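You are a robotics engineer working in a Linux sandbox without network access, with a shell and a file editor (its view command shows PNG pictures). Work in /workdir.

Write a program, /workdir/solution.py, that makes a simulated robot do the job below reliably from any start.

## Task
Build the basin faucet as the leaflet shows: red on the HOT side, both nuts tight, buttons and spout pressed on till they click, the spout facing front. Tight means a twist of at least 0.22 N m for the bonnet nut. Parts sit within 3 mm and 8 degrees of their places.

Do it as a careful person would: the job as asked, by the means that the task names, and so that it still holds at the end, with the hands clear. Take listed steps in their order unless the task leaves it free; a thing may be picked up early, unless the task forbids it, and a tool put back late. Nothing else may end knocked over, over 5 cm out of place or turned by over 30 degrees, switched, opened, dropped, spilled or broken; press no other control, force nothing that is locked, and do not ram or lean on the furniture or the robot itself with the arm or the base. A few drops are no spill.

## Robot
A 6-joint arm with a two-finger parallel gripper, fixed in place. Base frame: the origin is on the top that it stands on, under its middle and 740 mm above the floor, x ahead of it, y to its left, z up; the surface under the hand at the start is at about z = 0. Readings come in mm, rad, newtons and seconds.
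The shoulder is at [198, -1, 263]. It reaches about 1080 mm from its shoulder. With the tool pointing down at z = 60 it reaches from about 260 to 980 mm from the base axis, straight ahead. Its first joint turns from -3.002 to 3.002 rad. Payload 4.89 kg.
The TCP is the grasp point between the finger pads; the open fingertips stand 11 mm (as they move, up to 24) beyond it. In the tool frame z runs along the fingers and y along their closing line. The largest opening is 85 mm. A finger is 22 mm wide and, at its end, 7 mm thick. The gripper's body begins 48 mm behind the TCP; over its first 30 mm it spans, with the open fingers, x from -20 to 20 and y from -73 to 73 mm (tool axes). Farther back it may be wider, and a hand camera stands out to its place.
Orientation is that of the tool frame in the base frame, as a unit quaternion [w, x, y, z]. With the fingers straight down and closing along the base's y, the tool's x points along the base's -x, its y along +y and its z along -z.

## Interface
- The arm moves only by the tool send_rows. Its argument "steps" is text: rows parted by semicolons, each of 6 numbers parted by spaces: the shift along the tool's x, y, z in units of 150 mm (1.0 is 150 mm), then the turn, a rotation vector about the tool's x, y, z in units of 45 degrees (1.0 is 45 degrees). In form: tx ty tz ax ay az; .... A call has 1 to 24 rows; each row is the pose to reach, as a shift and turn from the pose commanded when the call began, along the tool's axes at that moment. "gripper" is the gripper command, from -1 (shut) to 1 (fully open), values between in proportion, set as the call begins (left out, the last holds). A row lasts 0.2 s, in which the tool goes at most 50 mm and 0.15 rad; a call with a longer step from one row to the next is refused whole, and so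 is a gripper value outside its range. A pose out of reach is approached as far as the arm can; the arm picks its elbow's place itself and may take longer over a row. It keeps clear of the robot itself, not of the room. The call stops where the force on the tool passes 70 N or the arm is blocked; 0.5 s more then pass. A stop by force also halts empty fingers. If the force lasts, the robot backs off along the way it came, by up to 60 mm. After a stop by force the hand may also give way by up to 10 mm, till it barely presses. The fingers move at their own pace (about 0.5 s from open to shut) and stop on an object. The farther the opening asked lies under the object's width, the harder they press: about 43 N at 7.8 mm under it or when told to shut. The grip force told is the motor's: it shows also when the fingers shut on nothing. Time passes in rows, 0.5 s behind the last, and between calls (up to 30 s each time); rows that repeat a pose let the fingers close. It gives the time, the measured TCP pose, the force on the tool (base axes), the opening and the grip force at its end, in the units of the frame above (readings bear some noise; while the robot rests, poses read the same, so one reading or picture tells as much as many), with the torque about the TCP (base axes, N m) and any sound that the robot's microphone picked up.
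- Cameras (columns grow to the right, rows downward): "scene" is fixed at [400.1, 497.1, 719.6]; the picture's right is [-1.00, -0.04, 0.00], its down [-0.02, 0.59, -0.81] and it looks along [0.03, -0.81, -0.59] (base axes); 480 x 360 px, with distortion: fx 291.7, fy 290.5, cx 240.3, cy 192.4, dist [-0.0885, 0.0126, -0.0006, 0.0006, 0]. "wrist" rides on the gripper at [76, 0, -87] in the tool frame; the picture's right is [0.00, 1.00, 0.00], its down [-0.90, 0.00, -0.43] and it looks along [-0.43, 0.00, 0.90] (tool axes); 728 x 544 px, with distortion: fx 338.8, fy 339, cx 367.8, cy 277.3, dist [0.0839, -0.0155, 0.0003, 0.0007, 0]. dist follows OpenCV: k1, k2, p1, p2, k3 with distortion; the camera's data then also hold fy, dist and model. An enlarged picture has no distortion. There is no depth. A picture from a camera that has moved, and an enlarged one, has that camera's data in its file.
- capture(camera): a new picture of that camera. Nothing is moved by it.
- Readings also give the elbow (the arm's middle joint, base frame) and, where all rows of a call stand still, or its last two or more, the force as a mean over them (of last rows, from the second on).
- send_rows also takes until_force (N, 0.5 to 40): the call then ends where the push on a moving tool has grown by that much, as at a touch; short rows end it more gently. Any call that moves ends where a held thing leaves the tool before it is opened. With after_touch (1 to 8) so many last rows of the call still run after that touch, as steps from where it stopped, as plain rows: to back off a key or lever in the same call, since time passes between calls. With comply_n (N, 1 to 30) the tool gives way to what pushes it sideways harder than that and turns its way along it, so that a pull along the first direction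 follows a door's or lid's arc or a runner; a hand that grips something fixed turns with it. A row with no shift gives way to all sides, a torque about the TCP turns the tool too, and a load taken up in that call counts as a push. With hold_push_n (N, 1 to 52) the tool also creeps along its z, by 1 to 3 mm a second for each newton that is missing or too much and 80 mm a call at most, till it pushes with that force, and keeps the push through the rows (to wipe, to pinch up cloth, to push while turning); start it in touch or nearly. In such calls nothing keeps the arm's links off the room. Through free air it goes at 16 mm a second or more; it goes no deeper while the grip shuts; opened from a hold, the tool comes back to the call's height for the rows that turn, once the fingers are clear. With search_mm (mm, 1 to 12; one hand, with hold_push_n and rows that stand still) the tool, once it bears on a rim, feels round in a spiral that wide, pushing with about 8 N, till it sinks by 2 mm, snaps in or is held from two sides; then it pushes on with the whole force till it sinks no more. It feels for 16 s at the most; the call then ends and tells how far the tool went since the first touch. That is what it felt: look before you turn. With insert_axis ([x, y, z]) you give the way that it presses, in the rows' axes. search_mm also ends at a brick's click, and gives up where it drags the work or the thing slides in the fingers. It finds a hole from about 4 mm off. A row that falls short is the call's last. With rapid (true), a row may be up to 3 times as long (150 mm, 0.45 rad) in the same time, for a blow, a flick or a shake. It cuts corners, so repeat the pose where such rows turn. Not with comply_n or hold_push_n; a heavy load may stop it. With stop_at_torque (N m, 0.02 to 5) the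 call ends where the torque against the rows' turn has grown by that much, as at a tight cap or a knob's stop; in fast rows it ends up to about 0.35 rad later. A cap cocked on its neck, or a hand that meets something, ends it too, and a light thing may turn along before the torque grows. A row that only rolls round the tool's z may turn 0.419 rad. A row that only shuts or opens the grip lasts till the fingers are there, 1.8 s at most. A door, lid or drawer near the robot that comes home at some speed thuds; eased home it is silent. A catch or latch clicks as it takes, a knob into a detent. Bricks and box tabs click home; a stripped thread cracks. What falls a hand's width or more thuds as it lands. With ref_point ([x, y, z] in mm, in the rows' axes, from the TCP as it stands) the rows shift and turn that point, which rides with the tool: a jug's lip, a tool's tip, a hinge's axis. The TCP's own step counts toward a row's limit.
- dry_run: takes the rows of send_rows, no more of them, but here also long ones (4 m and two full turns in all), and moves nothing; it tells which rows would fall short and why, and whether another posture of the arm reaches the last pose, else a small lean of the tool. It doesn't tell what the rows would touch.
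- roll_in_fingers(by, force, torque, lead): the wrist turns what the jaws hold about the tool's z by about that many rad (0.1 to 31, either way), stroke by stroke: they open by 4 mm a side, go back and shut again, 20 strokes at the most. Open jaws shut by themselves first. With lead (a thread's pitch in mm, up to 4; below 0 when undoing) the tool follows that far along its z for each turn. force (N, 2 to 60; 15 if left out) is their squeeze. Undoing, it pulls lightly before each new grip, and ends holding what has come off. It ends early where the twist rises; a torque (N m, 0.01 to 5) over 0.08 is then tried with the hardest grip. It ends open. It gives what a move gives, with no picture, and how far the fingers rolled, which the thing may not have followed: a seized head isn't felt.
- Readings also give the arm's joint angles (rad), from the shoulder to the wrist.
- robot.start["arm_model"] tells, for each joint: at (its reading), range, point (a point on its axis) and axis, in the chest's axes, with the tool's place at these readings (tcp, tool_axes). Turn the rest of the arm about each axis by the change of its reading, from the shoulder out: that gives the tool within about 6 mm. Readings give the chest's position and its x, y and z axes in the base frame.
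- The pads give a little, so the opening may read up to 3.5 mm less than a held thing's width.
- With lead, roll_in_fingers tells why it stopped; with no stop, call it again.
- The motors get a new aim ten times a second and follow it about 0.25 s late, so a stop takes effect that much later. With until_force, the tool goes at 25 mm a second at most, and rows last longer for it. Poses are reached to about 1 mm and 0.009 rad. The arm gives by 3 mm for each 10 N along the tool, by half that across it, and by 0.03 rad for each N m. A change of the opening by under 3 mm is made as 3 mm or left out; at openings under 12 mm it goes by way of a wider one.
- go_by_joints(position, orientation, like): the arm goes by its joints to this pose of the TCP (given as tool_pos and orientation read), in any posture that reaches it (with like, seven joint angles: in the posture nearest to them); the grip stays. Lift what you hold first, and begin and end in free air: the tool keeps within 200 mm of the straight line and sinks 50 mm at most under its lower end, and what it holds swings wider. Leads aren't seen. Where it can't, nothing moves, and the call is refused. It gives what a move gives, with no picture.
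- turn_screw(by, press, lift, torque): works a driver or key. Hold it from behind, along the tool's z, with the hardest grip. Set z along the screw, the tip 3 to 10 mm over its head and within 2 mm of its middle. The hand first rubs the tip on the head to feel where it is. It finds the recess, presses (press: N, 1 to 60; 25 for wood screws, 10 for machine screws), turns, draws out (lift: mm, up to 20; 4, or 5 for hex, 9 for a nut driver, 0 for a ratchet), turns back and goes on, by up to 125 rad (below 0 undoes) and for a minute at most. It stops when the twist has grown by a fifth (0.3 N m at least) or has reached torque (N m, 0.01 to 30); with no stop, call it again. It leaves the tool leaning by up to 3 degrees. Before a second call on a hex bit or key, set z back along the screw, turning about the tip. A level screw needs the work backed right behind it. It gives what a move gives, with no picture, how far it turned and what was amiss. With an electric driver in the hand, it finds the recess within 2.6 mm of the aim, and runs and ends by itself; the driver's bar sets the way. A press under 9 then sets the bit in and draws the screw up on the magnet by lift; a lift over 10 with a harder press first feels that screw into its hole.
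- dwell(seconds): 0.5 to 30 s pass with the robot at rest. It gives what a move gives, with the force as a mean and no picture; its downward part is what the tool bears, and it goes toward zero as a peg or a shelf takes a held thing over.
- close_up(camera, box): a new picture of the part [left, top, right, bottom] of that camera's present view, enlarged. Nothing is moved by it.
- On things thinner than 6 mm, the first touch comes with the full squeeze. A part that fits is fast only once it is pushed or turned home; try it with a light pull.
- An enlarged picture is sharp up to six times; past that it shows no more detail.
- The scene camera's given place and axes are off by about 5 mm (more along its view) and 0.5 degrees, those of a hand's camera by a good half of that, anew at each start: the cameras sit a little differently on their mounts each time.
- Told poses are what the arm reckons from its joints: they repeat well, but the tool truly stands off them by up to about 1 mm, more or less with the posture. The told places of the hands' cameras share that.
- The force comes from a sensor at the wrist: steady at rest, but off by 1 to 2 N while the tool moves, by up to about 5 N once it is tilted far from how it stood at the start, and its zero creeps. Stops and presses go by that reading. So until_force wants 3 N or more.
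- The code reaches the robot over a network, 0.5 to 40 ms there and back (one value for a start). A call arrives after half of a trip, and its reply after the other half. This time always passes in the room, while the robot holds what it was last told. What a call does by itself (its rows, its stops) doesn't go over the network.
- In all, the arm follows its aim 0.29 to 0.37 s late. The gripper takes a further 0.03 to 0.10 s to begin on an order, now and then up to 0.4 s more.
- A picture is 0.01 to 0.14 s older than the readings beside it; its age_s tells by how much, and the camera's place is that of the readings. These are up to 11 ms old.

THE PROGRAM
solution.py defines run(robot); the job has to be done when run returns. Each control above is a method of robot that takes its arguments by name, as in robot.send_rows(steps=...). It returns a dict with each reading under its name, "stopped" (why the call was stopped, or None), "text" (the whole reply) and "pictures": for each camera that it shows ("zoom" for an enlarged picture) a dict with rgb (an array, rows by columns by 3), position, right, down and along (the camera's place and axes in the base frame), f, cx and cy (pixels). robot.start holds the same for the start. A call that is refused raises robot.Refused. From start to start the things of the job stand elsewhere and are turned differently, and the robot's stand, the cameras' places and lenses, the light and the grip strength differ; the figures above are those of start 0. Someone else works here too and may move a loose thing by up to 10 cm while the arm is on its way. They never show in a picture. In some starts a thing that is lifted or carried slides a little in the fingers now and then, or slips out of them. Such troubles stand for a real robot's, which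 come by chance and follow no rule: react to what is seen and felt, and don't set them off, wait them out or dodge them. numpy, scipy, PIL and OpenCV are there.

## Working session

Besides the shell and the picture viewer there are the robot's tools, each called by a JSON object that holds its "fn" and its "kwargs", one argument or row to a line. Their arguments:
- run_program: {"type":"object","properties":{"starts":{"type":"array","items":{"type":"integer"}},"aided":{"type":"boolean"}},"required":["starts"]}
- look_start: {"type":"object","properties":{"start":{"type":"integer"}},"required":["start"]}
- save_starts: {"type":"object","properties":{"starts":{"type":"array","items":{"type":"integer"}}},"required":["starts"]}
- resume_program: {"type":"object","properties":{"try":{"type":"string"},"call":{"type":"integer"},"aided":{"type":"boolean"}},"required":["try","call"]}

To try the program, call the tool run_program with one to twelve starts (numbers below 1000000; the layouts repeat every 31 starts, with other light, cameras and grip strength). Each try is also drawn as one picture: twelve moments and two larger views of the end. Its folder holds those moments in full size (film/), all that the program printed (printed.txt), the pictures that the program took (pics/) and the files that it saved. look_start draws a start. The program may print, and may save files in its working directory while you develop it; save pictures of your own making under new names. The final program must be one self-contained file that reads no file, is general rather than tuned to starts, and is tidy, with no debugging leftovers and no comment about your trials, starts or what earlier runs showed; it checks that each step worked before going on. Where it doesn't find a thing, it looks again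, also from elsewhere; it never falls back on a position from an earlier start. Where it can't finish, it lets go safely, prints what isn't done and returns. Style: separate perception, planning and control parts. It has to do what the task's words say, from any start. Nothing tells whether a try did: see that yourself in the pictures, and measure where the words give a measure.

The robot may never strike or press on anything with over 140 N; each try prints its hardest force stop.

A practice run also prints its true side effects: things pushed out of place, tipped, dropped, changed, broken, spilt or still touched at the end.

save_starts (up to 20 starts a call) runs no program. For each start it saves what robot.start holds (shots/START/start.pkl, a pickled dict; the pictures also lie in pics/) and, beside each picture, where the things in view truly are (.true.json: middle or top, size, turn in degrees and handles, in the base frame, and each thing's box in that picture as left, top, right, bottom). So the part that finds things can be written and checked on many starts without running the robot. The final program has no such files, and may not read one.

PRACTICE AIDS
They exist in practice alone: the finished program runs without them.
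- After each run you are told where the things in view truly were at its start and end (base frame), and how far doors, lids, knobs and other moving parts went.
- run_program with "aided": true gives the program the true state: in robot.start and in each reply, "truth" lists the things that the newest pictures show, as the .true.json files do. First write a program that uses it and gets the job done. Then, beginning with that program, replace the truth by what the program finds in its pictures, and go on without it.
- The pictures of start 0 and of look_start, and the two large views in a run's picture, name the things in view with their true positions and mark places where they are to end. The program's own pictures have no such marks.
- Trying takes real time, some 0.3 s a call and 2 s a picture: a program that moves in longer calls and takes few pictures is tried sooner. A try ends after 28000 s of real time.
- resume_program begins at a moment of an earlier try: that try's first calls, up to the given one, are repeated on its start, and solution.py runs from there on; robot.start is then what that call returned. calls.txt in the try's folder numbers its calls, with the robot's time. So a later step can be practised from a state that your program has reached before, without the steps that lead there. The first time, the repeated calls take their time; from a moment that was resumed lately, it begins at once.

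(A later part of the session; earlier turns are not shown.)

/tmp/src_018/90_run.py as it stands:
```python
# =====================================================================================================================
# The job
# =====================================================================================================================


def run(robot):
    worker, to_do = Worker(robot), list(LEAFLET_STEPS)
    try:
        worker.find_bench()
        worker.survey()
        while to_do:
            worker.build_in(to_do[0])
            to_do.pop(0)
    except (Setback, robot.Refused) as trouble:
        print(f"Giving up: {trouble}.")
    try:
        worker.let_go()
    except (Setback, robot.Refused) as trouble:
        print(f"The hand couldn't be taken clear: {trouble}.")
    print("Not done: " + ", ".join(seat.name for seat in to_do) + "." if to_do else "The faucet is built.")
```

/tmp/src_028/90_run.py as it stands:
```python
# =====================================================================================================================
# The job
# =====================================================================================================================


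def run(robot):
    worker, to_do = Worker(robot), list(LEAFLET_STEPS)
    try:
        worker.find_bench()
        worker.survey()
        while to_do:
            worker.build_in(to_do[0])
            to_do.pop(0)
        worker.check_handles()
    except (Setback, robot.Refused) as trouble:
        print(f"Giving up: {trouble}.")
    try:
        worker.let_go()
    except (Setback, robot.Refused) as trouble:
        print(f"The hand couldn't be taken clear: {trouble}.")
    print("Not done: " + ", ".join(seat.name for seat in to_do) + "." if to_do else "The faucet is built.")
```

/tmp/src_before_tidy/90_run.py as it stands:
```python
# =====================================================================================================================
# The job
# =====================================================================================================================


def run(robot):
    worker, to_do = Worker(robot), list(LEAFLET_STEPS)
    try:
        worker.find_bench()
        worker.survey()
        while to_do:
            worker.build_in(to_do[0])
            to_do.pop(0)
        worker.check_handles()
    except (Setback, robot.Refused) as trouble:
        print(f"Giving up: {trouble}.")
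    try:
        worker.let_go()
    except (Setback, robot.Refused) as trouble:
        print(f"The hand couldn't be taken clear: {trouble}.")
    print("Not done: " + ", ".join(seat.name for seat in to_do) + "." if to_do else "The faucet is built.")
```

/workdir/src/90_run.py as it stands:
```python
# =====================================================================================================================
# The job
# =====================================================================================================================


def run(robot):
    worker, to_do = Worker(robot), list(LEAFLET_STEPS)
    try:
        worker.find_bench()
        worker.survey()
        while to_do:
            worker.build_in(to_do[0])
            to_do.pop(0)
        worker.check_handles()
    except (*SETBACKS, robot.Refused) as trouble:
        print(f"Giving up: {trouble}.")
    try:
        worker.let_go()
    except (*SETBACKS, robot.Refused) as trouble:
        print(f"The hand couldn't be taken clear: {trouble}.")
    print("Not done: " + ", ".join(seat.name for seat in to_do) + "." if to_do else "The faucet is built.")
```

{"fn": "run_program", "kwargs": {
  "starts": [160,161,162,163,164,165,166,167],
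  "aided": true
}}

```text
start 160: the program ran to its end; ended at 350 s after 152 calls; force stops 0; side effects: none; picture: runs/069_start160/film.png
truly, at the start (base frame, mm): valve cartridge middle [376.0, -353.0, 37.0], turned 149.0 degrees; trim cover middle [223.0, -347.0, 17.0], turned 77.0 degrees; cross handle middle [374.0, -155.0, 9.0], turned 150.0 degrees; trim cover middle [112.0, -462.0, 17.0], turned -9.0 degrees; cross handle middle [260.0, -566.0, 9.0], turned 80.0 degrees; spout seal middle [610.0, -283.0, 5.0], turned 67.0 degrees; lift rod middle [643.0, -357.0, 63.0], turned 169.0 degrees; bonnet nut middle [656.0, -217.0, 7.0], turned 16.0 degrees; index button middle [303.0, -301.0, 8.0], turned -175.0 degrees; bonnet nut middle [761.0, -220.0, 7.0], turned -169.0 degrees; index button middle [405.0, -435.0, 8.0], turned -26.0 degrees; swan spout middle [583.0, -389.0, 98.0], turned -11.0 degrees; leaflet middle [542.0, -589.0, 133.0], turned -178.0 degrees
truly, at the end (base frame, mm): valve cartridge middle [374.0, -354.0, 37.0], turned 155.0 degrees; trim cover middle [223.0, -347.0, 17.0], turned 77.0 degrees; cross handle middle [374.0, -155.0, 9.0], turned 150.0 degrees; valve cartridge middle [939.0, -183.0, 37.0], turned 109.0 degrees; trim cover middle [112.0, -462.0, 17.0], turned -9.0 degrees; cross handle middle [260.0, -566.0, 9.0], turned 80.0 degrees; spout seal middle [450.0, -254.0, 55.0], turned 138.0 degrees; lift rod middle [643.0, -357.0, 63.0], turned 169.0 degrees; bonnet nut middle [656.0, -217.0, 7.0], turned 16.0 degrees; index button middle [303.0, -301.0, 8.0], turned -175.0 degrees; bonnet nut middle [761.0, -220.0, 7.0], turned -169.0 degrees; index button middle [405.0, -435.0, 8.0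], turned -26.0 degrees; swan spout middle [583.0, -389.0, 98.0], turned -11.0 degrees; valve rack middle [669.0, -362.0, 22.0], turned 169.0 degrees; leaflet middle [542.0, -589.0, 133.0], turned -178.0 degrees
spout seal: (injected)
spout seal: (injected)

start 161: the program ran to its end; ended at 284 s after 144 calls; force stops 0; side effects: none; picture: runs/069_start161/film.png
truly, at the start (base frame, mm): valve cartridge middle [879.0, -313.0, 37.0], turned 8.0 degrees; trim cover middle [549.0, -356.0, 17.0], turned -63.0 degrees; cross handle middle [366.0, -309.0, 9.0], turned 147.0 degrees; valve cartridge middle [725.0, -243.0, 37.0], turned -13.0 degrees; trim cover middle [345.0, -222.0, 17.0], turned 179.0 degrees; cross handle middle [194.0, -387.0, 9.0], turned 42.0 degrees; spout seal middle [979.0, -258.0, 5.0], turned 162.0 degrees; lift rod middle [690.0, -350.0, 63.0], turned -157.0 degrees; bonnet nut middle [653.0, -155.0, 7.0], turned -155.0 degrees; index button middle [326.0, -376.0, 8.0], turned -176.0 degrees; bonnet nut middle [821.0, -237.0, 7.0], turned 100.0 degrees; index button middle [387.0, -380.0, 8.0], turned 88.0 degrees; swan spout middle [656.0, -410.0, 98.0], turned 23.0 degrees
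truly, at the end (base frame, mm): valve cartridge middle [879.0, -313.0, 37.0], turned 8.0 degrees; trim cover middle [549.0, -356.0, 17.0], turned -63.0 degrees; cross handle middle [366.0, -309.0, 9.0], turned 147.0 degrees; valve cartridge middle [725.0, -243.0, 37.0], turned -13.0 degrees; trim cover middle [345.0, -222.0, 17.0], turned 179.0 degrees; cross handle middle [194.0, -387.0, 9.0], turned 42.0 degrees; spout seal middle [550.0, -254.0, 55.0], turned -151.0 degrees; lift rod middle [690.0, -351.0, 63.0], turned -158.0 degrees; bonnet nut middle [653.0, -155.0, 7.0], turned -155.0 degrees; index button middle [326.0, -376.0, 8.0], turned -176.0 degrees; bonnet nut middle [821.0, -237.0, 7.0], turned 100.0 degrees; index button middle [387.0, -380.0, 8.0], turned 88.0 degrees; swan spout middle [656.0, -409.0, 98.0], turned 22.0 degrees; valve rack middle [714.0, -340.0, 22.0], turned -157.0 degrees; leaflet middle [622.0, -598.0, 133.0], turned 177.0 degrees
spout seal: (injected)
spout seal: (injected)

start 162: the program ran to its end; ended at 654 s after 346 calls; force stops 0; side effects: none; picture: runs/069_start162/film.png
truly, at the start (base frame, mm): valve cartridge middle [813.0, -169.0, 37.0], turned -164.0 degrees; trim cover middle [518.0, -86.0, 17.0], turned 45.0 degrees; cross handle middle [253.0, -316.0, 9.0], turned -171.0 degrees; valve cartridge middle [835.0, -439.0, 37.0], turned -3.0 degrees; trim cover middle [343.0, -266.0, 17.0], turned 129.0 degrees; cross handle middle [278.0, -141.0, 9.0], turned -83.0 degrees; spout seal middle [881.0, 14.0, 5.0], turned 174.0 degrees; lift rod middle [725.0, -292.0, 63.0], turned 156.0 degrees; bonnet nut middle [689.0, -26.0, 7.0], turned -7.0 degrees; index button middle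 [420.0, -276.0, 8.0], turned 106.0 degrees; bonnet nut middle [731.0, -109.0, 7.0], turned -131.0 degrees; index button middle [478.0, -250.0, 8.0], turned -161.0 degrees; swan spout middle [659.0, -308.0, 98.0], turned -24.0 degrees
truly, at the end (base frame, mm): valve cartridge middle [813.0, -169.0, 37.0], turned -164.0 degrees; trim cover middle [518.0, -86.0, 17.0], turned 45.0 degrees; cross handle middle [253.0, -316.0, 9.0], turned -171.0 degrees; valve cartridge middle [835.0, -439.0, 37.0], turned -3.0 degrees; trim cover middle [343.0, -266.0, 17.0], turned 129.0 degrees; cross handle middle [278.0, -141.0, 9.0], turned -83.0 degrees; spout seal middle [550.0, -154.0, 55.0], turned 39.0 degrees; lift rod middle [725.0, -292.0, 63.0], turned 156.0 degrees; bonnet nut middle [689.0, -26.0, 7.0], turned -7.0 degrees; index button middle [420.0, -276.0, 8.0], turned 106.0 degrees; bonnet nut middle [731.0, -109.0, 7.0], turned -131.0 degrees; index button middle [478.0, -250.0, 8.0], turned -161.0 degrees; swan spout middle [659.0, -308.0, 98.0], turned -24.0 degrees; valve rack middle [749.0, -302.0, 22.0], turned 156.0 degrees; leaflet middle [526.0, -504.0, 133.0], turned 179.0 degrees
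spout seal: (injected)
spout seal: there was no room to take the seal
spout seal: there was no room to take the seal
spout seal: there was no room to take the seal
spout seal: there was no room to take the seal
spout seal: (injected)
spout seal: the seal slipped out of the fingers
spout seal: the seal slipped out of the fingers
spout seal: the seal slipped out of the fingers

start 163: the program ran to its end; ended at 307 s after 150 calls; force stops 0; side effects: none; picture: runs/069_start163/film.png
truly, at the start (base frame, mm): valve cartridge middle [766.0, -272.0, 37.0], turned 109.0 degrees; trim cover middle [493.0, -368.0, 17.0], turned -147.0 degrees; cross handle middle [270.0, -317.0, 9.0], turned 70.0 degrees; valve cartridge middle [686.0, -245.0, 37.0], turned 114.0 degrees; trim cover middle [283.0, -150.0, 17.0], turned 168.0 degrees; cross handle middle [120.0, -355.0, 9.0], turned -165.0 degrees; spout seal middle [951.0, -238.0, 5.0], turned 52.0 degrees; lift rod middle [714.0, -340.0, 63.0], turned 180.0 degrees; bonnet nut middle [557.0, -96.0, 7.0], turned -153.0 degrees; index button middle [183.0, -327.0, 8.0], turned 169.0 degrees; bonnet nut middle [621.0, -113.0, 7.0], turned -159.0 degrees; index button middle [373.0, -432.0, 8.0], turned 64.0 degrees; swan spout middle [660.0, -382.0, 98.0], turned 0.0 degrees
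truly, at the end (base frame, mm): valve cartridge middle [766.0, -272.0, 37.0], turned 109.0 degrees; trim cover middle [493.0, -368.0, 17.0], turned -147.0 degrees; cross handle middle [270.0, -317.0, 9.0], turned 70.0 degrees; valve cartridge middle [686.0, -245.0, 37.0], turned 114.0 degrees; trim cover middle [283.0, -150.0, 17.0], turned 168.0 degrees; cross handle middle [120.0, -355.0, 9.0], turned -165.0 degrees; spout seal middle [450.0, -254.0, 55.0], turned -29.0 degrees; lift rod middle [714.0, -340.0, 63.0], turned 180.0 degrees; bonnet nut middle [557.0, -96.0, 7.0], turned -153.0 degrees; index button middle [183.0, -327.0, 8.0], turned 169.0 degrees; bonnet nut middle [621.0, -113.0, 7.0], turned -159.0 degrees; index button middle [373.0, -432.0, 8.0], turned 64.0 degrees; swan spout middle [660.0, -382.0, 98.0], turned 0.0 degrees; leaflet middle [534.0, -591.0, 133.0], turned -179.0 degrees
spout seal: (injected)
spout seal: (injected)

start 164: the program ran to its end; ended at 6974 s after 2385 calls; force stops 0; side effects: faucet seal on the floor; picture: runs/069_start164/film.png
truly, at the start (base frame, mm): valve cartridge middle [761.0, -66.0, 37.0], turned -137.0 degrees; trim cover middle [280.0, -342.0, 17.0], turned -18.0 degrees; cross handle middle [560.0, -439.0, 9.0], turned -152.0 degrees; valve cartridge middle [820.0, -133.0, 37.0], turned 100.0 degrees; trim cover middle [456.0, -368.0, 17.0], turned -22.0 degrees; cross handle middle [289.0, -451.0, 9.0], turned -175.0 degrees; spout seal middle [609.0, -130.0, 5.0], turned 43.0 degrees; lift rod middle [794.0, -372.0, 63.0], turned 163.0 degrees; bonnet nut middle [737.0, -242.0, 7.0], turned 177.0 degrees; index button middle [355.0, -273.0, 8.0], turned -98.0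 degrees; bonnet nut middle [840.0, -202.0, 7.0], turned 173.0 degrees; index button middle [378.0, -416.0, 8.0], turned 158.0 degrees; swan spout middle [731.0, -396.0, 98.0], turned -17.0 degrees
truly, at the end (base frame, mm): valve cartridge middle [761.0, -66.0, 37.0], turned -137.0 degrees; trim cover middle [280.0, -342.0, 17.0], turned -18.0 degrees; cross handle middle [560.0, -439.0, 9.0], turned -152.0 degrees; valve cartridge middle [820.0, -133.0, 37.0], turned 100.0 degrees; trim cover middle [456.0, -368.0, 17.0], turned -22.0 degrees; cross handle middle [289.0, -451.0, 9.0], turned -175.0 degrees; lift rod middle [794.0, -372.0, 63.0], turned 163.0 degrees; bonnet nut middle [737.0, -242.0, 7.0], turned 177.0 degrees; index button middle [355.0, -273.0, 8.0], turned -98.0 degrees; bonnet nut middle [840.0, -202.0, 7.0], turned 173.0 degrees; index button middle [378.0, -416.0, 8.0], turned 158.0 degrees; swan spout middle [731.0, -396.0, 98.0], turned -17.0 degrees; leaflet middle [582.0, -607.0, 133.0], turned -179.0 degrees
spout seal: (injected)
spout seal: the seal is no longer where it was
spout seal: no seal was seen clearly
spout seal: no seal was seen clearly
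spout seal: no seal was seen clearly
spout seal: no seal was seen clearly
spout seal: no seal was seen clearly
spout seal: no seal was seen clearly
spout seal: no seal was seen clearly
spout seal: no seal was seen clearly
spout seal: no seal was seen clearly
spout seal: no seal was seen clearly
FAILED the spout seal failed 12 times

start 165: the program ran to its end; ended at 705 s after 363 calls; force stops 0; side effects: none; picture: runs/069_start165/film.png
truly, at the start (base frame, mm): valve cartridge middle [871.0, -124.0, 37.0], turned 95.0 degrees; trim cover middle [507.0, -422.0, 17.0], turned 76.0 degrees; cross handle middle [116.0, -282.0, 9.0], turned -60.0 degrees; valve cartridge middle [756.0, -91.0, 37.0], turned -156.0 degrees; trim cover middle [252.0, -297.0, 17.0], turned 20.0 degrees; cross handle middle [360.0, -232.0, 9.0], turned -8.0 degrees; spout seal middle [916.0, -510.0, 5.0], turned -126.0 degrees; lift rod middle [766.0, -326.0, 63.0], turned 166.0 degrees; bonnet nut middle [655.0, -131.0, 7.0], turned -148.0 degrees; index button middle [192.0, -269.0, 8.0], turned 71.0 degrees; bonnet nut middle [832.0, -210.0, 7.0], turned 177.0 degrees; index button middle [421.0, -410.0, 8.0], turned -128.0 degrees; swan spout middle [704.0, -353.0, 98.0], turned -14.0 degrees
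truly, at the end (base frame, mm): valve cartridge middle [871.0, -124.0, 37.0], turned 95.0 degrees; trim cover middle [506.0, -422.0, 17.0], turned 75.0 degrees; cross handle middle [116.0, -282.0, 9.0], turned -60.0 degrees; valve cartridge middle [756.0, -91.0, 37.0], turned -156.0 degrees; trim cover middle [252.0, -297.0, 17.0], turned 20.0 degrees; cross handle middle [360.0, -232.0, 9.0], turned -8.0 degrees; spout seal middle [550.0, -254.0, 55.0], turned -4.0 degrees; lift rod middle [766.0, -326.0, 63.0], turned 166.0 degrees; bonnet nut middle [655.0, -131.0, 7.0], turned -148.0 degrees; index button middle [192.0, -269.0, 8.0], turned 71.0 degrees; bonnet nut middle [832.0, -210.0, 7.0], turned 177.0 degrees; index button middle [421.0, -410.0, 8.0], turned -128.0 degrees; swan spout middle [704.0, -353.0, 98.0], turned -14.0 degrees; valve rack middle [792.0, -332.0, 22.0], turned 166.0 degrees
spout seal: (injected)
spout seal: (injected)
spout seal: the seal slipped out of the fingers
spout seal: the seal slipped out of the fingers
spout seal: the seal slipped out of the fingers

start 166: the program ran to its end; ended at 707 s after 260 calls; force stops 0; side effects: none; picture: runs/069_start166/film.png
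truly, at the start (base frame, mm): valve cartridge middle [886.0, -199.0, 37.0], turned -108.0 degrees; trim cover middle [638.0, -140.0, 17.0], turned 114.0 degrees; cross handle middle [489.0, -171.0, 9.0], turned 81.0 degrees; valve cartridge middle [686.0, -332.0, 37.0], turned 161.0 degrees; trim cover middle [594.0, -398.0, 17.0], turned 66.0 degrees; cross handle middle [384.0, -147.0, 9.0], turned -44.0 degrees; spout seal middle [740.0, -268.0, 5.0], turned -31.0 degrees; lift rod middle [849.0, -340.0, 63.0], turned 173.0 degrees; bonnet nut middle [724.0, -196.0, 7.0], turned 174.0 degrees; bonnet nut middle [803.0, -242.0, 7.0], turned 139.0 degrees; index button middle [388.0, -433.0, 8.0], turned -46.0 degrees; swan spout middle [791.0, -374.0, 98.0], turned -7.0 degrees; leaflet middle [473.0, -611.0, 133.0], turned 180.0 degrees
truly, at the end (base frame, mm): valve cartridge middle [886.0, -199.0, 37.0], turned -108.0 degrees; trim cover middle [638.0, -140.0, 17.0], turned 114.0 degrees; cross handle middle [489.0, -171.0, 9.0], turned 81.0 degrees; valve cartridge middle [686.0, -332.0, 37.0], turned 161.0 degrees; trim cover middle [594.0, -398.0, 17.0], turned 66.0 degrees; cross handle middle [384.0, -147.0, 9.0], turned -44.0 degrees; spout seal middle [550.0, -254.0, 55.0], turned 44.0 degrees; lift rod middle [849.0, -340.0, 63.0], turned 173.0 degrees; bonnet nut middle [724.0, -196.0, 7.0], turned 174.0 degrees; bonnet nut middle [803.0, -242.0, 7.0], turned 139.0 degrees; swan spout middle [791.0, -374.0, 98.0], turned -7.0 degrees
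spout seal: (injected)
spout seal: (injected)

start 167: the program ran to its end; ended at 270 s after 135 calls; force stops 0; side effects: none; picture: runs/069_start167/film.png
truly, at the start (base frame, mm): valve cartridge middle [449.0, 187.0, 37.0], turned 103.0 degrees; trim cover middle [850.0, -292.0, 17.0], turned -129.0 degrees; cross handle middle [746.0, -340.0, 9.0], turned 32.0 degrees; valve cartridge middle [652.0, -50.0, 37.0], turned 82.0 degrees; trim cover middle [694.0, -165.0, 17.0], turned 86.0 degrees; cross handle middle [833.0, -442.0, 9.0], turned -27.0 degrees; spout seal middle [458.0, -306.0, 5.0], turned 171.0 degrees; lift rod middle [410.0, 57.0, 63.0], turned -35.0 degrees; bonnet nut middle [402.0, -94.0, 7.0], turned -23.0 degrees; index button middle [726.0, -261.0, 8.0], turned 88.0 degrees; bonnet nut middle [270.0, -152.0, 7.0], turned -44.0 degrees; index button middle [797.0, -213.0, 8.0], turned -136.0 degrees; swan spout middle [478.0, 60.0, 98.0], turned 145.0 degrees; valve rack middle [388.0, 71.0, 22.0], turned -35.0 degrees; leaflet middle [773.0, 72.0, 133.0], turned -48.0 degrees
truly, at the end (base frame, mm): valve cartridge middle [449.0, 187.0, 37.0], turned 103.0 degrees; trim cover middle [850.0, -292.0, 17.0], turned -129.0 degrees; cross handle middle [746.0, -340.0, 9.0], turned 32.0 degrees; valve cartridge middle [652.0, -50.0, 37.0], turned 82.0 degrees; trim cover middle [694.0, -165.0, 17.0], turned 86.0 degrees; cross handle middle [833.0, -442.0, 9.0], turned -27.0 degrees; spout seal middle [568.0, -209.0, 55.0], turned 118.0 degrees; lift rod middle [410.0, 57.0, 63.0], turned -35.0 degrees; bonnet nut middle [402.0, -94.0, 7.0], turned -23.0 degrees; index button middle [726.0, -261.0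, 8.0], turned 88.0 degrees; bonnet nut middle [270.0, -152.0, 7.0], turned -44.0 degrees; index button middle [797.0, -213.0, 8.0], turned -136.0 degrees; swan spout middle [478.0, 60.0, 98.0], turned 145.0 degrees; leaflet middle [773.0, 72.0, 133.0], turned -48.0 degrees
spout seal: (injected)
spout seal: (injected)
```

```bash
cd /workdir; ls; ls dev; wc -l src/*.py; cat dev/mk.sh
```

```text
dev
pics
runs
shots
solution.py
src
start0
v
base.py
clean_060.py
clean_065.py
collect.py
dbg.py
det.py
e1.py
e10.py
e11.py
e12.py
e13.py
e14.py
e15.py
e16.py
e17.py
e18.py
e19.py
e2.py
e20.py
e21.py
e22.py
e23.py
e24.py
e25.py
e26.py
e27.py
e28.py
e29.py
e3.py
e30.py
e31.py
e32.py
e33.py
e34.py
e35.py
e4.py
e5.py
e6.py
e7.py
e8.py
e9.py
ends.py
ex.py
layouts.pkl
lg.py
mk.sh
mont.py
p.py
p1.py
p2.py
p3.py
plan_all.py
plan_test.py
plotlay.py
q1.py
q2.py
q3.py
scan.py
scan2.py
sol.py
state7.pkl
t1.py
t10.py
t11.py
t12.py
t13.py
t14.py
t15.py
t16.py
t17.py
t18.py
t19.py
t2.py
t20.py
t21.py
t22.py
t23.py
t24.py
t25.py
t26.py
t27.py
t28.py
t29.py
t3.py
t30.py
t31.py
t32.py
t33.py
t34.py
t35.py
t36.py
t37.py
t38.py
t39.py
t4.py
t5.py
t6.py
t7.py
t8.py
t9.py
tools.py
tr.sh
unused.py
vis.py
x_btn.py
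x_fault.py
x_resume.py
x_resume2.py
x_rod.py
x_sq.py
x_state.py
   123 src/00_head.py
   294 src/10_shapes.py
   150 src/20_view.py
   169 src/25_fit.py
   134 src/30_overhead.py
   335 src/40_parts.py
   130 src/45_bench.py
   108 src/50_kinematics.py
   393 src/55_planning.py
   159 src/70_arm.py
   566 src/80_skills.py
    21 src/90_run.py
  2582 total
#!/bin/bash
# usage: mk.sh [extra file]  -> builds lib (dev/sol.py) and solution.py
cd /workdir; cat src/[0-8]*.py > dev/sol.py; [ -f src/90_run.py ] && cat src/90_run.py >> dev/sol.py
cp dev/sol.py solution.py
for f in "$@"; do cat $f >> solution.py; done
python3 -c "import ast;ast.parse(open('/workdir/solution.py').read())"
```

```bash
cd /workdir; cat src/80_skills.py
```

```text
# =====================================================================================================================
# Control: looking, taking and fitting
# =====================================================================================================================

HIGH = 360.0  # above everything on the bench
CALIBRATION_POSES = ((0, HIGH, 0.0), (0, 230, 0.0), (0, 230, 2.1), (0, 230, -2.1), (90, 300, -1.0))  # x, z, roll
SURVEY_SPOTS = ((250, -170), (-250, -170), (-250, 130), (250, 130))
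SEARCH_SPOTS = ((0, 120), (-300, 280), (-430, 30), (-300, -100), (0, -80), (300, -100), (430, 30), (300, 280))
SEAL_GRIP = 22.8
TIGHT_TWIST, LEAST_TWIST = 0.3, 0.25  # N m
ATTEMPTS = 12
MOST_PRESS = 50.0
MOST_RISE, MOST_SKEW, MOST_LEAN = 3.2, 0.07, 0.062
CLICKS, SNAP_FITS = ("snap", "click"), ("red button", "blue button", "spout")


class Worker:
    """The robot at its bench, with what it knows and what it holds."""

    def __init__(self, robot):
        self.arm = Arm(robot)
        self.camera = Camera(robot, self.arm)
        self.kinematics = self.arm.kinematics
        self.bench, self.grasp = None, None
        self.failed_grasps, self.been_to_seat, self.doubted = 0, False, np.eye(4)

    def planner(self, without=None):
        return Planner(self.bench, self.kinematics, self.arm.aim, without)

    def move(self, poses, opening=None):
        if not self.arm.follow(poses, opening):
            raise Setback(f"the arm stopped on its way ({self.arm.stopped})")

    def route_to(self, tool, opening=None):
        return self.planner().space.route(self.arm.aim, tool, max(round(self.arm.opening), opening or 0),
                                          self.grasp and self.grasp.load)

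    def travel(self, tool, opening=None):
        self.move(self.route_to(tool, opening), opening)

    def look_from(self, tool, opening=None):
        """Goes to a viewpoint, or as near to it as the arm gets."""
        self.arm.follow(self.route_to(tool, opening), opening)

    def go_straight(self, tool, step=30.0):
        self.move(paced([self.arm.aim, tool], step, 0.12))

    def rise_clear(self):
        self.arm.line(self.kinematics.within_reach(shifted(self.arm.aim, (HIGH - self.arm.aim[2, 3]) * Z)))

    # ----- Looking -----------------------------------------------------------------------------------------------

    def find_bench(self):
        """Finds the faucet's body and calibrates the hand camera on it."""
        arm, kinematics = self.arm, self.kinematics
        guesses = [pose[:3, 3] for pose in body_guesses([self.camera.scene])]
        start = heading(arm.pose[:3, 3] - kinematics.shoulder)
        ring = [kinematics.shoulder + 550 * level(start + swing) for swing in np.arange(0.4, 2.5, 0.5)]
        self.rise_clear()
        for place in guesses + ring:
            over = pointing_down((*place[:2], HIGH), heading(place - kinematics.shoulder))
            arm.follow(kinematics.sweep(arm.aim, kinematics.within_reach(over)), MOST_OPENING)
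            body = find_body(self.camera.wide(), place)
            if body is not None and self.calibrate(body):
                return
        raise Setback("the faucet's body wasn't found")

    def calibrate(self, body):
        tools, views = [], []
        for x, z, roll in CALIBRATION_POSES:
            tool = self.kinematics.within_reach(self.kinematics.pose(carry(body, (x, 0, z)), -Z, roll))
            self.arm.follow(self.kinematics.sweep(self.arm.aim, tool))
            tools.append(self.arm.pose)
            views.append(self.camera.zoom(carry(body, 60 * Z), 90))
        self.rise_clear()
        error, mount, body = adjust_camera(views, body)
        if error > 0.35:
            return False
        self.camera.mount, self.bench = mount, Bench(body)
        self.arm.adopt_offset(reading_offset(tools, views))
        return True

    def look_down(self, spot, facing, height=HIGH):
        """A wide view from above a spot, which like the heading is given in the body's frame."""
        tool = self.bench.body @ pointing_down((*spot, height), facing)
        self.look_from(self.kinematics.within_reach(tool), MOST_OPENING)
        return self.camera.wide()

    def survey(self):
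        """Maps the bench."""
        bench, views = self.bench, []
        side = np.sign(carry(inverse(bench.body), self.arm.pose[:3, 3])[0]) or 1
        for facing in (np.pi / 2, np.pi / 4, 3 * np.pi / 4):
            views += [self.look_down((side * x, y), facing) for x, y in SURVEY_SPOTS]
            bench.leaflet = find_leaflet(views, bench.body)
            bench.update_rack(views, bench.body[:3, 3], 560)
            if bench.leaflet is not None and bench.rack is not None:
                break
        for view in views:
            bench.update(view, view.eye, 520)

    def search(self, kind, near):
        """Looks for a part round a place, then all over the table, then on the faucet's body and on the rack."""
        bench = self.bench
        for tool in self.planner().viewpoints(Part("nut", rigid(near * [1, 1, 0])), 260)[:3]:
            self.look_from(tool, MOST_OPENING)
            bench.update(self.camera.wide(), near, 330)
            if bench.candidates(kind):
                return
        for facing, (x, y) in product((np.pi / 2, -np.pi / 2), SEARCH_SPOTS):
            view = self.look_down((x, y - 40 * np.sin(facing)), facing, 320)
            if kind in RACKED:
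                bench.update_rack([view], view.eye, 350)
            bench.update(view, view.eye, 450)
            if bench.candidates(kind):
                return
        for stand in (pose for pose in (bench.body, bench.rack) if pose is not None):
            for tool in self.planner().viewpoints(Part("nut", stand), 230)[:4]:
                self.look_from(tool, MOST_OPENING)
                bench.update_tops(self.camera.zoom(carry(stand, 30 * Z), 125), kind, stand[:3, 3])
            if bench.candidates(kind):
                return
        bench.passed_over.clear()
        if not bench.candidates(kind):
            raise Setback(f"no {kind} was found")

    def close_view(self, part):
        return self.camera.zoom(part.middle, part.shape.radius + 12)

    def sight(self, expected):
        """Goes over a loose part and measures it; None if it isn't there."""
        bench, kind = self.bench, expected.kind
        first, *others = self.planner(expected).viewpoints(expected, 75 if expected in bench.racked() else 125)[:3]
        self.look_from(first, 60)
        wide = self.camera.wide()
        if expected in bench.racked():
            bench.update_rack([wide], expected.middle, 300)
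        bench.update(wide, expected.middle, 220)
        part = min(bench.candidates(kind), key=lambda other: gap(other.pose, expected.pose), default=None)
        if part is None or gap(part.pose, expected.pose) > 50:
            return None
        views = [self.close_view(part)]
        seen = (way_up if part.lies_flat else pinpoint)(views[0], part)
        if kind in (*RACKED, "seal") or seen.lean > 0.1 or seen.score < 0.7 or self.failed_grasps:
            for tool in others:
                self.look_from(tool)
                views.append(self.close_view(part))
            fits = [fit_freely(views, way) for way in ([seen] if part.lies_flat else part.both_ways())]
            seen = max(fits, key=lambda fit: fit.score + 0.025 * fit.pose[:3, 2] @ expected.pose[:3, 2])
            if seen.score < max(0.38, seen.least_clear_score) and others and kind not in RACKED:
                propped = fit_propped(views, seen)
                seen = propped if propped.score > 0.45 and bench.fitted_at(propped) is None else seen
        if seen.score < seen.least_clear_score:
            bench.forget(part)
            return None
        part.pose = seen.pose
        return part

    def find(self, kind):
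        near = self.arm.pose[:3, 3]
        for _ in range(6):
            if not self.bench.candidates(kind):
                self.search(kind, near)
            expected = self.bench.candidates(kind)[0]
            part, near = self.sight(expected), expected.middle
            if part is not None:
                return part
        raise Setback(f"no {kind} was seen clearly")

    def views_of_seat(self, seat, most_rise):
        """Close views of a seat and of so much above it from one side after another, first from where the hand is."""
        pose, planner = seat.poses(self.bench.body, most_rise / 2)[0], self.planner()
        expected, here = Part(seat.kind, pose), self.arm.pose
        tools = planner.viewpoints(expected, 60)[:4]
        if gap(here, pose) < 30 and planner.space.hidden(expected, carry(here, CAMERA_AT)) < 0.4:
            tools = [None] + [tool for tool in tools if angle_between(tool[:3, 0], here[:3, 0]) > 0.5]
        for tool in tools:
            if tool is not None:
                self.look_from(tool, 60)
            yield self.camera.zoom(expected.middle, expected.shape.radius + most_rise / 2 + 8)

    def inspect(self, seat, most_rise=8):
        """The part that stands on a seat or up to so far above it, if there is one. Unless it is clearly down, it is
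        looked at from more sides, and the slender rod is felt for."""
        stances, views = seat.stances(self.bench.body), []
        for view in self.views_of_seat(seat, most_rise):
            views.append(view)
            part = (rod_in_guide(views, stances[0], most_rise) if seat.kind == "rod"
                    else part_on_axis(views, seat.kind, stances, most_rise))
            if part.score > 0.45 and self.is_down(part, seat) and (len(views) > 2 or seat.kind != "rod"):
                return part
        if seat.kind == "rod":
            return self.feel_for(part, seat)
        return part if part.score > 0.3 else None

    def feel_for(self, part, seat):
        """The part at the height at which the shut fingertips meet its top, if they do. They keep off the spout."""
        body, down = self.bench.body, shifted(part.pose, -self.rise(part, seat) * Z)
        x, y, z = carry(inverse(body) @ down, part.shape.top * Z)
        tool = self.reach_down(carry(body, (x, max(y, seat.at[1] - 1), z)), 0, 35)
        self.arm.line(shifted(tool, -5 * Z), 2.5, until_force=5)
        rise = self.arm.pose[2, 3] - tool[2, 3]
        self.go_straight(shifted(tool, 45 * Z), 10)
        return replace(part, pose=shifted(down, rise * Z)) if -MOST_RISE < rise < seat.mouth + 3 else None

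    def rise(self, part, seat):
        return carry(inverse(self.bench.body), part.pose[:3, 3])[2] - seat.at[2]

    def is_down(self, part, seat):
        """Whether a part is as far down as it goes before it is screwed or pressed on."""
        return part is not None and self.rise(part, seat) < MOST_RISE + (0 if seat.kind == "seal" else seat.rest)

    def is_home(self, part, seat):
        return part is not None and self.rise(part, seat) < MOST_RISE

    # ----- Taking and carrying -----------------------------------------------------------------------------------

    def take(self, part, seat):
        """Grips a part and lifts it. Each failure brings another grasp to the fore, and several another part."""
        arm, grasps = self.arm, self.planner(part).grasps(part, seat)
        first = self.failed_grasps % max(1, len(grasps))
        self.failed_grasps += 1
        if self.failed_grasps > 3:
            self.bench.passed_over.append(part)
        for grasp in grasps[first:] + grasps[:first]:
            tool = grasp.tool_for(part.pose)
            way = self.route_to(standoff(tool, part), grasp.opening)
            if arm.can_follow([*way, tool]):
                break
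        else:
            part.score /= 2
            if part in self.bench.loose and part not in self.bench.racked():
                self.drag_clear(part)
            raise Setback(f"there was no room to take the {part.kind}")
        self.move(way, grasp.opening)
        seen = self.last_look(part)
        tool = grasp.tool_for(seen.pose)
        outer = standoff(tool, seen)
        self.go_straight(outer)
        if not arm.line(tool, 5, until_force=6) and separation(arm.pose, tool) > 2.5:
            self.go_straight(outer)
            raise Setback(f"the fingers met something on their way to the {part.kind}")
        width = arm.pinch(SEAL_GRIP) if part.kind == "seal" else arm.grip(0)
        if abs(width + 0.5 - grasp.width) > 3.5:
            arm.grip(grasp.opening)
            self.go_straight(outer)
            raise Setback(f"the fingers closed to {width:.0f} mm and missed the {part.kind}")
        self.bench.forget(part)
        self.bench.passed_over.clear()
        self.grasp = replace(grasp, load=Part(part.kind, inverse(arm.pose) @ seen.pose), closed_to=width)
        self.failed_grasps = 0
        if not seen.is_lying_chrome:
            self.check_load(3.5)
        lifted = shifted(arm.aim, 32 * (seen.pose[:3, 2] if seen.lean < 0.2 else Z))
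        self.go_straight(outer if depth_under_plate(seen) else lifted, 12)

    def last_look(self, part):
        """The part as it is seen from just before it. If that look fails twice at one place, the earlier ones count."""
        seen = pinpoint(self.close_view(part), part)
        if seen.score > 0.25 and gap(seen.pose, part.pose) < 4:
            return seen
        if gap(self.doubted, part.pose) < 3:
            return part
        self.doubted = part.pose
        raise Setback(f"the {part.kind} is no longer where it was")

    def drag_clear(self, part):
        """Draws a hemmed-in part a little way towards the open with the shut fingertips."""
        arm = self.arm
        tool, way = self.planner(part).drag(part)
        self.travel(shifted(tool, 30 * Z), 0)
        if not arm.line(shifted(tool, -6 * Z), 2.5, until_force=4) and gap(arm.pose, tool) < 4:
            arm.push([shifted(arm.aim, reach * way) for reach in np.linspace(0, DRAG, 16)], 5)
        self.go_straight(shifted(arm.aim, 50 * Z), 10)

    def held(self):
        return Part(self.grasp.load.kind, self.arm.pose @ self.grasp.load.pose)

    def check_load(self, leeway=1.8):
        """Looks how the held part sits in the hand and tells whether that is as before. A part that has slid will be
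        set down and taken anew, but for one that can't stand on the table."""
        grasp, expected, tool, opening = self.grasp, self.held(), self.arm.pose, self.arm.opening
        view, tall = self.close_view(expected), expected.kind in RACKED
        seen, slid = fit_in_hand(view, expected, tool), fit_slipped(view, expected, tool)
        if opening < 1.5 or expected.kind == "seal" and max(seen.score, slid.score) < 0.2:
            self.grasp = None
            raise Setback(f"the {expected.kind} slipped out of the fingers")
        if expected.kind == "rod":  # its shaft is easily mistaken, and a slide along it is felt at the seat
            seen = slid = seen if seen.score > 0.7 else expected
        steady = (abs(opening - grasp.closed_to) < 0.9 and seen.score > 0.33
                  and np.linalg.norm(seen.middle - expected.middle) < leeway + tall
                  and (slid.score < seen.score + 0.25 or np.linalg.norm(slid.middle - expected.middle) < 4))
        if not steady:
            grasp.can_fit, grasp.closed_to = tall and slid.score > 0.4, opening
            seen = slid if slid.score > 0.4 else Part(seen.kind, shifted(expected.pose, -SAG / 2 * Z))
        grasp.load = Part(seen.kind, inverse(tool) @ seen.pose)
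        return steady

    def bring(self, seat):
        """Carries the held part to over its seat, or over a free spot if it has to be taken anew."""
        near = self.held().middle
        for _ in range(4):
            placing = self.planner().placing(self.grasp, seat, near)
            if placing is None:
                break
            hover = shifted(placing.pose, (seat.hover - placing.pose[2, 3] if placing.on_seat else 30) * Z)
            self.been_to_seat |= placing.on_seat
            self.travel(self.grasp.tool_for(hover))
            if not placing.on_seat or self.check_load():
                self.go_straight(self.grasp.tool_for(hover))
                return placing
            self.go_straight(shifted(self.arm.aim, SAG * Z))
        raise Setback(f"no way was found to set the {seat.kind} down")

    def set_down(self, placing):
        """Lowers the held part onto the table and lets go of it."""
        self.lower(placing.pose, 4, SAG)
        self.bench.loose.append(Part(self.release(placing.opening).kind, placing.pose, LEAST_SCORE))

    # ----- Fitting -----------------------------------------------------------------------------------------------

    def height_over(self, pose):
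        return self.held().pose[2, 3] - pose[2, 3]

    def lower(self, pose, push, beyond=3.5):
        """Lowers the held part to a pose and a little beyond, or till it bears with this force."""
        self.arm.shift(-(self.height_over(pose) + beyond) * Z, 4, until_force=push)

    def insert(self, seat, pose):
        """Lowers the held part onto its seat, feeling for the way in where it catches."""
        arm, slack = self.arm, max(2.5, 0.7 * seat.mouth - 1)
        if seat.kind == "seal":
            return self.lower(pose, 12, 0)
        self.lower(pose, 5)
        for reach in (0, 2, 3, 4):
            if abs(arm.opening - self.grasp.closed_to) > 1.5:
                raise Setback(f"the {seat.kind} slid in the fingers")
            height = self.height_over(pose)
            if height < 2.5 or reach and height < slack or arm.heard(*CLICKS):
                return
            if reach and seat.kind in RACKED and height > seat.mouth + 4:
                self.allow_for_sag(height - seat.mouth)
                raise Setback(f"the {seat.kind} hangs {height - seat.mouth:.0f} mm lower than it was taken")
            if reach:
                arm.push([arm.aim] * 3, 12, search_mm=reach)
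            self.lower(pose, 12 if reach else 7)
        if self.height_over(pose) > slack:
            self.grasp.can_fit = seat.kind == "spout"
            raise Setback(f"the {seat.kind} stuck {self.height_over(pose):.0f} mm above its seat")

    def allow_for_sag(self, sag):
        """Takes in that the held part has been felt to hang so much lower than it was thought to."""
        held = self.held()
        self.grasp.load = Part(held.kind, inverse(self.arm.pose) @ shifted(held.pose, -sag * Z))

    def lean_rod(self, pose):
        """Feels for both sides of the rod's guide, and sets the rod against one of them, where it stays upright
        instead of tipping across."""
        arm = self.arm
        off_axis = (carry(self.held().pose, KNOB.middle) - pose[:3, 3]) * [1, 1, 0]
        self.go_straight(shifted(arm.aim, 3 * Z - off_axis))
        middle, sideways, idle = arm.aim, arm.aim[:3, 1], arm.force
        for side in (-1, 1):
            self.go_straight(shifted(middle, 5.5 * side * sideways))
            if side * (idle - arm.force) @ sideways < 1.8:
                self.grasp.can_fit = False
                raise Setback("the rod missed its guide")
        self.go_straight(shifted(middle, 4 * sideways))
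        arm.shift(-6 * Z, 3, until_force=5)

    def press(self, travel):
        """Pushes down, harder each time, till something clicks."""
        deepest = self.arm.aim[2, 3] - travel
        for push in (12, 20, 30, 40):
            if not self.arm.heard(*CLICKS):
                self.arm.shift((deepest - 0.4 * push - self.arm.aim[2, 3]) * Z, 2.5, until_force=push)
        if not self.arm.heard(*CLICKS):
            self.arm.push([self.arm.aim] * 15, MOST_PRESS)

    def release(self, opening):
        part, self.grasp = self.held(), None
        self.arm.grip(opening)
        self.go_straight(standoff(self.arm.aim, part))
        return part

    def reach_down(self, point, opening, height, without=None):
        """Brings the fingertips to so high over a point and returns the pose that has them at it."""
        tool = self.planner(without).fingertips_at(point, opening)[0]
        self.travel(shifted(tool, height * Z), opening)
        return tool

    def press_button(self, button):
        """Presses a button home with the tips of the shut fingers."""
        tool = self.reach_down(carry(button.pose, (button.shape.top + 5) * Z), 0, 15, button)
        self.go_straight(tool)
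        self.press(10)
        self.go_straight(shifted(tool, 25 * Z))

    def rub_seal_on(self):
        """Circles the shut fingertips on the spigot's end, which works a seal that has caught there over it."""
        arm = self.arm
        tool = self.reach_down(carry(self.bench.body, (*SPIGOT_AT, SPIGOT_TOP + 2)), 0, 25)
        arm.line(tool, 2.5, until_force=5)
        middle = arm.aim
        arm.push([shifted(middle, 3 * level(step * np.pi / 4)) for step in range(22)] + [middle] * 2, 10)
        self.go_straight(shifted(tool, 35 * Z), 10)

    def push_seal_down(self, seat):
        """Runs the fingertips down both sides of the spigot."""
        tool = self.reach_down(carry(self.bench.body, seat.at + SHAPES["seal"].top * Z), 19, 35)
        self.arm.line(tool, 3, until_force=8)
        self.go_straight(shifted(tool, 45 * Z), 10)

    def tighten(self, nut):
        """Runs a nut down its thread stroke by stroke and pulls it tight."""
        arm, (band,) = self.arm, BANDS["nut"]
        middle, opening = carry(nut.pose, band.spot), band.width + 11
        start, stroke = self.planner(nut).stroke(middle, fingertip(band.width) - band.depth, opening)
        turned, twist, whole_way = 0.0, 0.0, 2 * np.pi * THREAD_LENGTH / THREAD_PITCH
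        self.travel(shifted(start, 45 * Z), opening)
        arm.line(start, 5, until_force=6)
        while twist < LEAST_TWIST and turned < 2 * whole_way:
            arm.swing(middle, -swung(start, arm.aim))
            self.go_straight(shifted(start, -THREAD_LENGTH * min(1, turned / whole_way) * Z))
            idle = arm.twist_about(middle)
            if abs(arm.grip(band.width - 3) + 0.5 - band.width) > 2:
                arm.grip(opening)
                break
            ran_freely = arm.swing(middle, stroke - 0.15, stop_at_torque=0.15)
            if not ran_freely or turned > whole_way:
                twist = self.pull_tight(middle, stroke + 0.05 - swung(start, arm.aim), idle)
            turned += max(0.3, swung(start, arm.aim))
            arm.grip(opening)
        self.go_straight(shifted(arm.aim, 60 * Z))
        if twist < LEAST_TWIST:
            raise Setback("the nut didn't come tight")

    def pull_tight(self, middle, most_angle, idle):
        """Turns the nut in small steps with a firm grip and returns its twist, beyond the sensor's idle reading. It
        gives up where the fingers slip, or where the nut runs freely for longer than a stop can have undone it."""
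        arm, start, twists = self.arm, self.arm.aim, [0.0]
        arm.grip(0)
        while twists[-1] < TIGHT_TWIST and swung(start, arm.aim) < most_angle:
            arm.swing(middle, 0.01 if twists[-1] > 0.12 else 0.02)
            twists.append(arm.twist_about(middle) - idle)
            if len(twists) > (9 if twists[-1] > 0.12 else 25) and max(twists[-4:]) < max(twists[:-4]) + 0.02:
                break
        return twists[-1]

    def skew(self, part):
        """How far a fitted handle or the spout is turned from the way that the leaflet shows."""
        turn = heading(part.pose[:3, 0]) - heading(self.bench.body[:3, 0]) - FRONT
        return wrap(turn, np.pi / 2 if part.kind == "handle" else 2 * np.pi)

    def is_askew(self, part):
        return part is not None and part.kind in ("handle", "spout") and abs(self.skew(part)) > MOST_SKEW

    def needs_refitting(self, part):
        """Whether the rod has tipped across its guide, or the spout is loose or turned: it doesn't swivel."""
        if part.kind == "rod":
            return part.score > 0.45 and part.lean > MOST_LEAN
        return part.kind == "spout" and (self.is_askew(part) or not self.arm.heard(*CLICKS))

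    def square_up(self, handle):
        """Turns a fitted handle till its arms are square to the body."""
        arm, grasps = self.arm, self.planner(self.bench.fitted_at(handle)).ways_to_take(handle, 0.0)
        if not grasps:
            raise Setback("there is no room to turn the handle")
        tool = grasps[0].tool_for(handle.pose)
        self.travel(shifted(tool, 50 * Z), grasps[0].opening)
        arm.line(tool, 5, until_force=6)
        arm.grip(grasps[0].width - 3)
        arm.swing(handle.middle, self.skew(handle), stop_at_torque=0.3)
        arm.grip(grasps[0].opening)
        self.go_straight(shifted(arm.aim, 50 * Z))

    def put_on(self, seat, part):
        """Takes a part to its seat, by way of the table if it has to be gripped anew."""
        for _ in range(6):
            if self.grasp is None:
                self.take(part or self.find(seat.kind), seat)
            placing, part = self.bring(seat), None
            if placing.on_seat:
                break
            self.set_down(placing)
        else:
            raise Setback(f"the {seat.kind} couldn't be taken in a way to fit it")
        self.insert(seat, placing.pose)
        if seat.kind == "spout":
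            self.press(22)
        elif seat.kind == "rod":
            self.lean_rod(placing.pose)
        self.release(placing.opening)

    def make_fast(self, seat):
        """Sees to it that the part on a seat is home, square, and tight or clicked in."""
        part = self.inspect(seat)
        if seat.kind == "seal":
            for remedy in (self.rub_seal_on, partial(self.push_seal_down, seat)) * 2:
                if not self.is_home(part, seat):
                    remedy()
                    part = self.inspect(seat)
        for _ in range(3):
            if part is not None and self.needs_refitting(part):
                self.put_on(seat, part)
                part = self.inspect(seat)
        if not self.is_down(part, seat):
            raise Setback(f"the {seat.kind} isn't down on its seat")
        if seat.kind == "nut":
            self.tighten(part)
            part = self.inspect(seat)
        elif "button" in seat.kind and not self.arm.heard(*CLICKS):
            self.press_button(part)
            part = self.inspect(seat)
        elif seat.kind == "handle" and self.is_askew(part):
            self.square_up(part)
            part = self.inspect(seat)
        if not self.is_home(part, seat) or self.is_askew(part):
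            raise Setback(f"the {seat.kind} isn't home")
        if seat.kind in SNAP_FITS and not self.arm.heard(*CLICKS):
            raise Setback(f"the {seat.kind} didn't click")

    def build_in(self, seat):
        """Does one step of the leaflet. After a setback it goes on from what it then finds."""
        self.arm.sounds.clear()
        self.failed_grasps, self.been_to_seat = 0, False
        for attempt in range(ATTEMPTS):
            try:
                if attempt:
                    self.recover()
                there = self.inspect(seat, 30) if self.been_to_seat and self.grasp is None else None
                if not self.is_down(there, seat) and (there is None or seat.kind != "seal"):
                    self.put_on(seat, there)
                self.make_fast(seat)
                self.bench.fitted.append(Part(seat.kind, seat.poses(self.bench.body)[0]))
                return
            except (*SETBACKS, self.arm.robot.Refused) as setback:
                print(f"{seat.name}: {setback}")
        raise Setback(f"the {seat.name} failed {ATTEMPTS} times")

    def recover(self):
        """Gets the hand clear after a setback, and finds out whether it still holds its part."""
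        arm = self.arm
        if arm.opening < 1.5 or "left the tool" in (arm.stopped or ""):
            self.grasp = None
        arm.line(self.kinematics.within_reach(shifted(arm.aim, 40 * Z)), 10)
        if self.grasp is not None:
            self.check_load()

    def check_handles(self):
        """Squares up any handle that the later work has turned."""
        for seat in LEAFLET_STEPS:
            part = self.inspect(seat) if seat.kind == "handle" else None
            if self.is_askew(part):
                self.square_up(part)

    def let_go(self):
        """Sets down what the hand still holds and takes the hand clear of the work."""
        self.recover()
        placing = self.grasp and self.planner().on_table(self.grasp, self.held().middle)
        if placing:
            self.travel(self.grasp.tool_for(shifted(placing.pose, 30 * Z)))
            self.set_down(placing)
        self.rise_clear()
```

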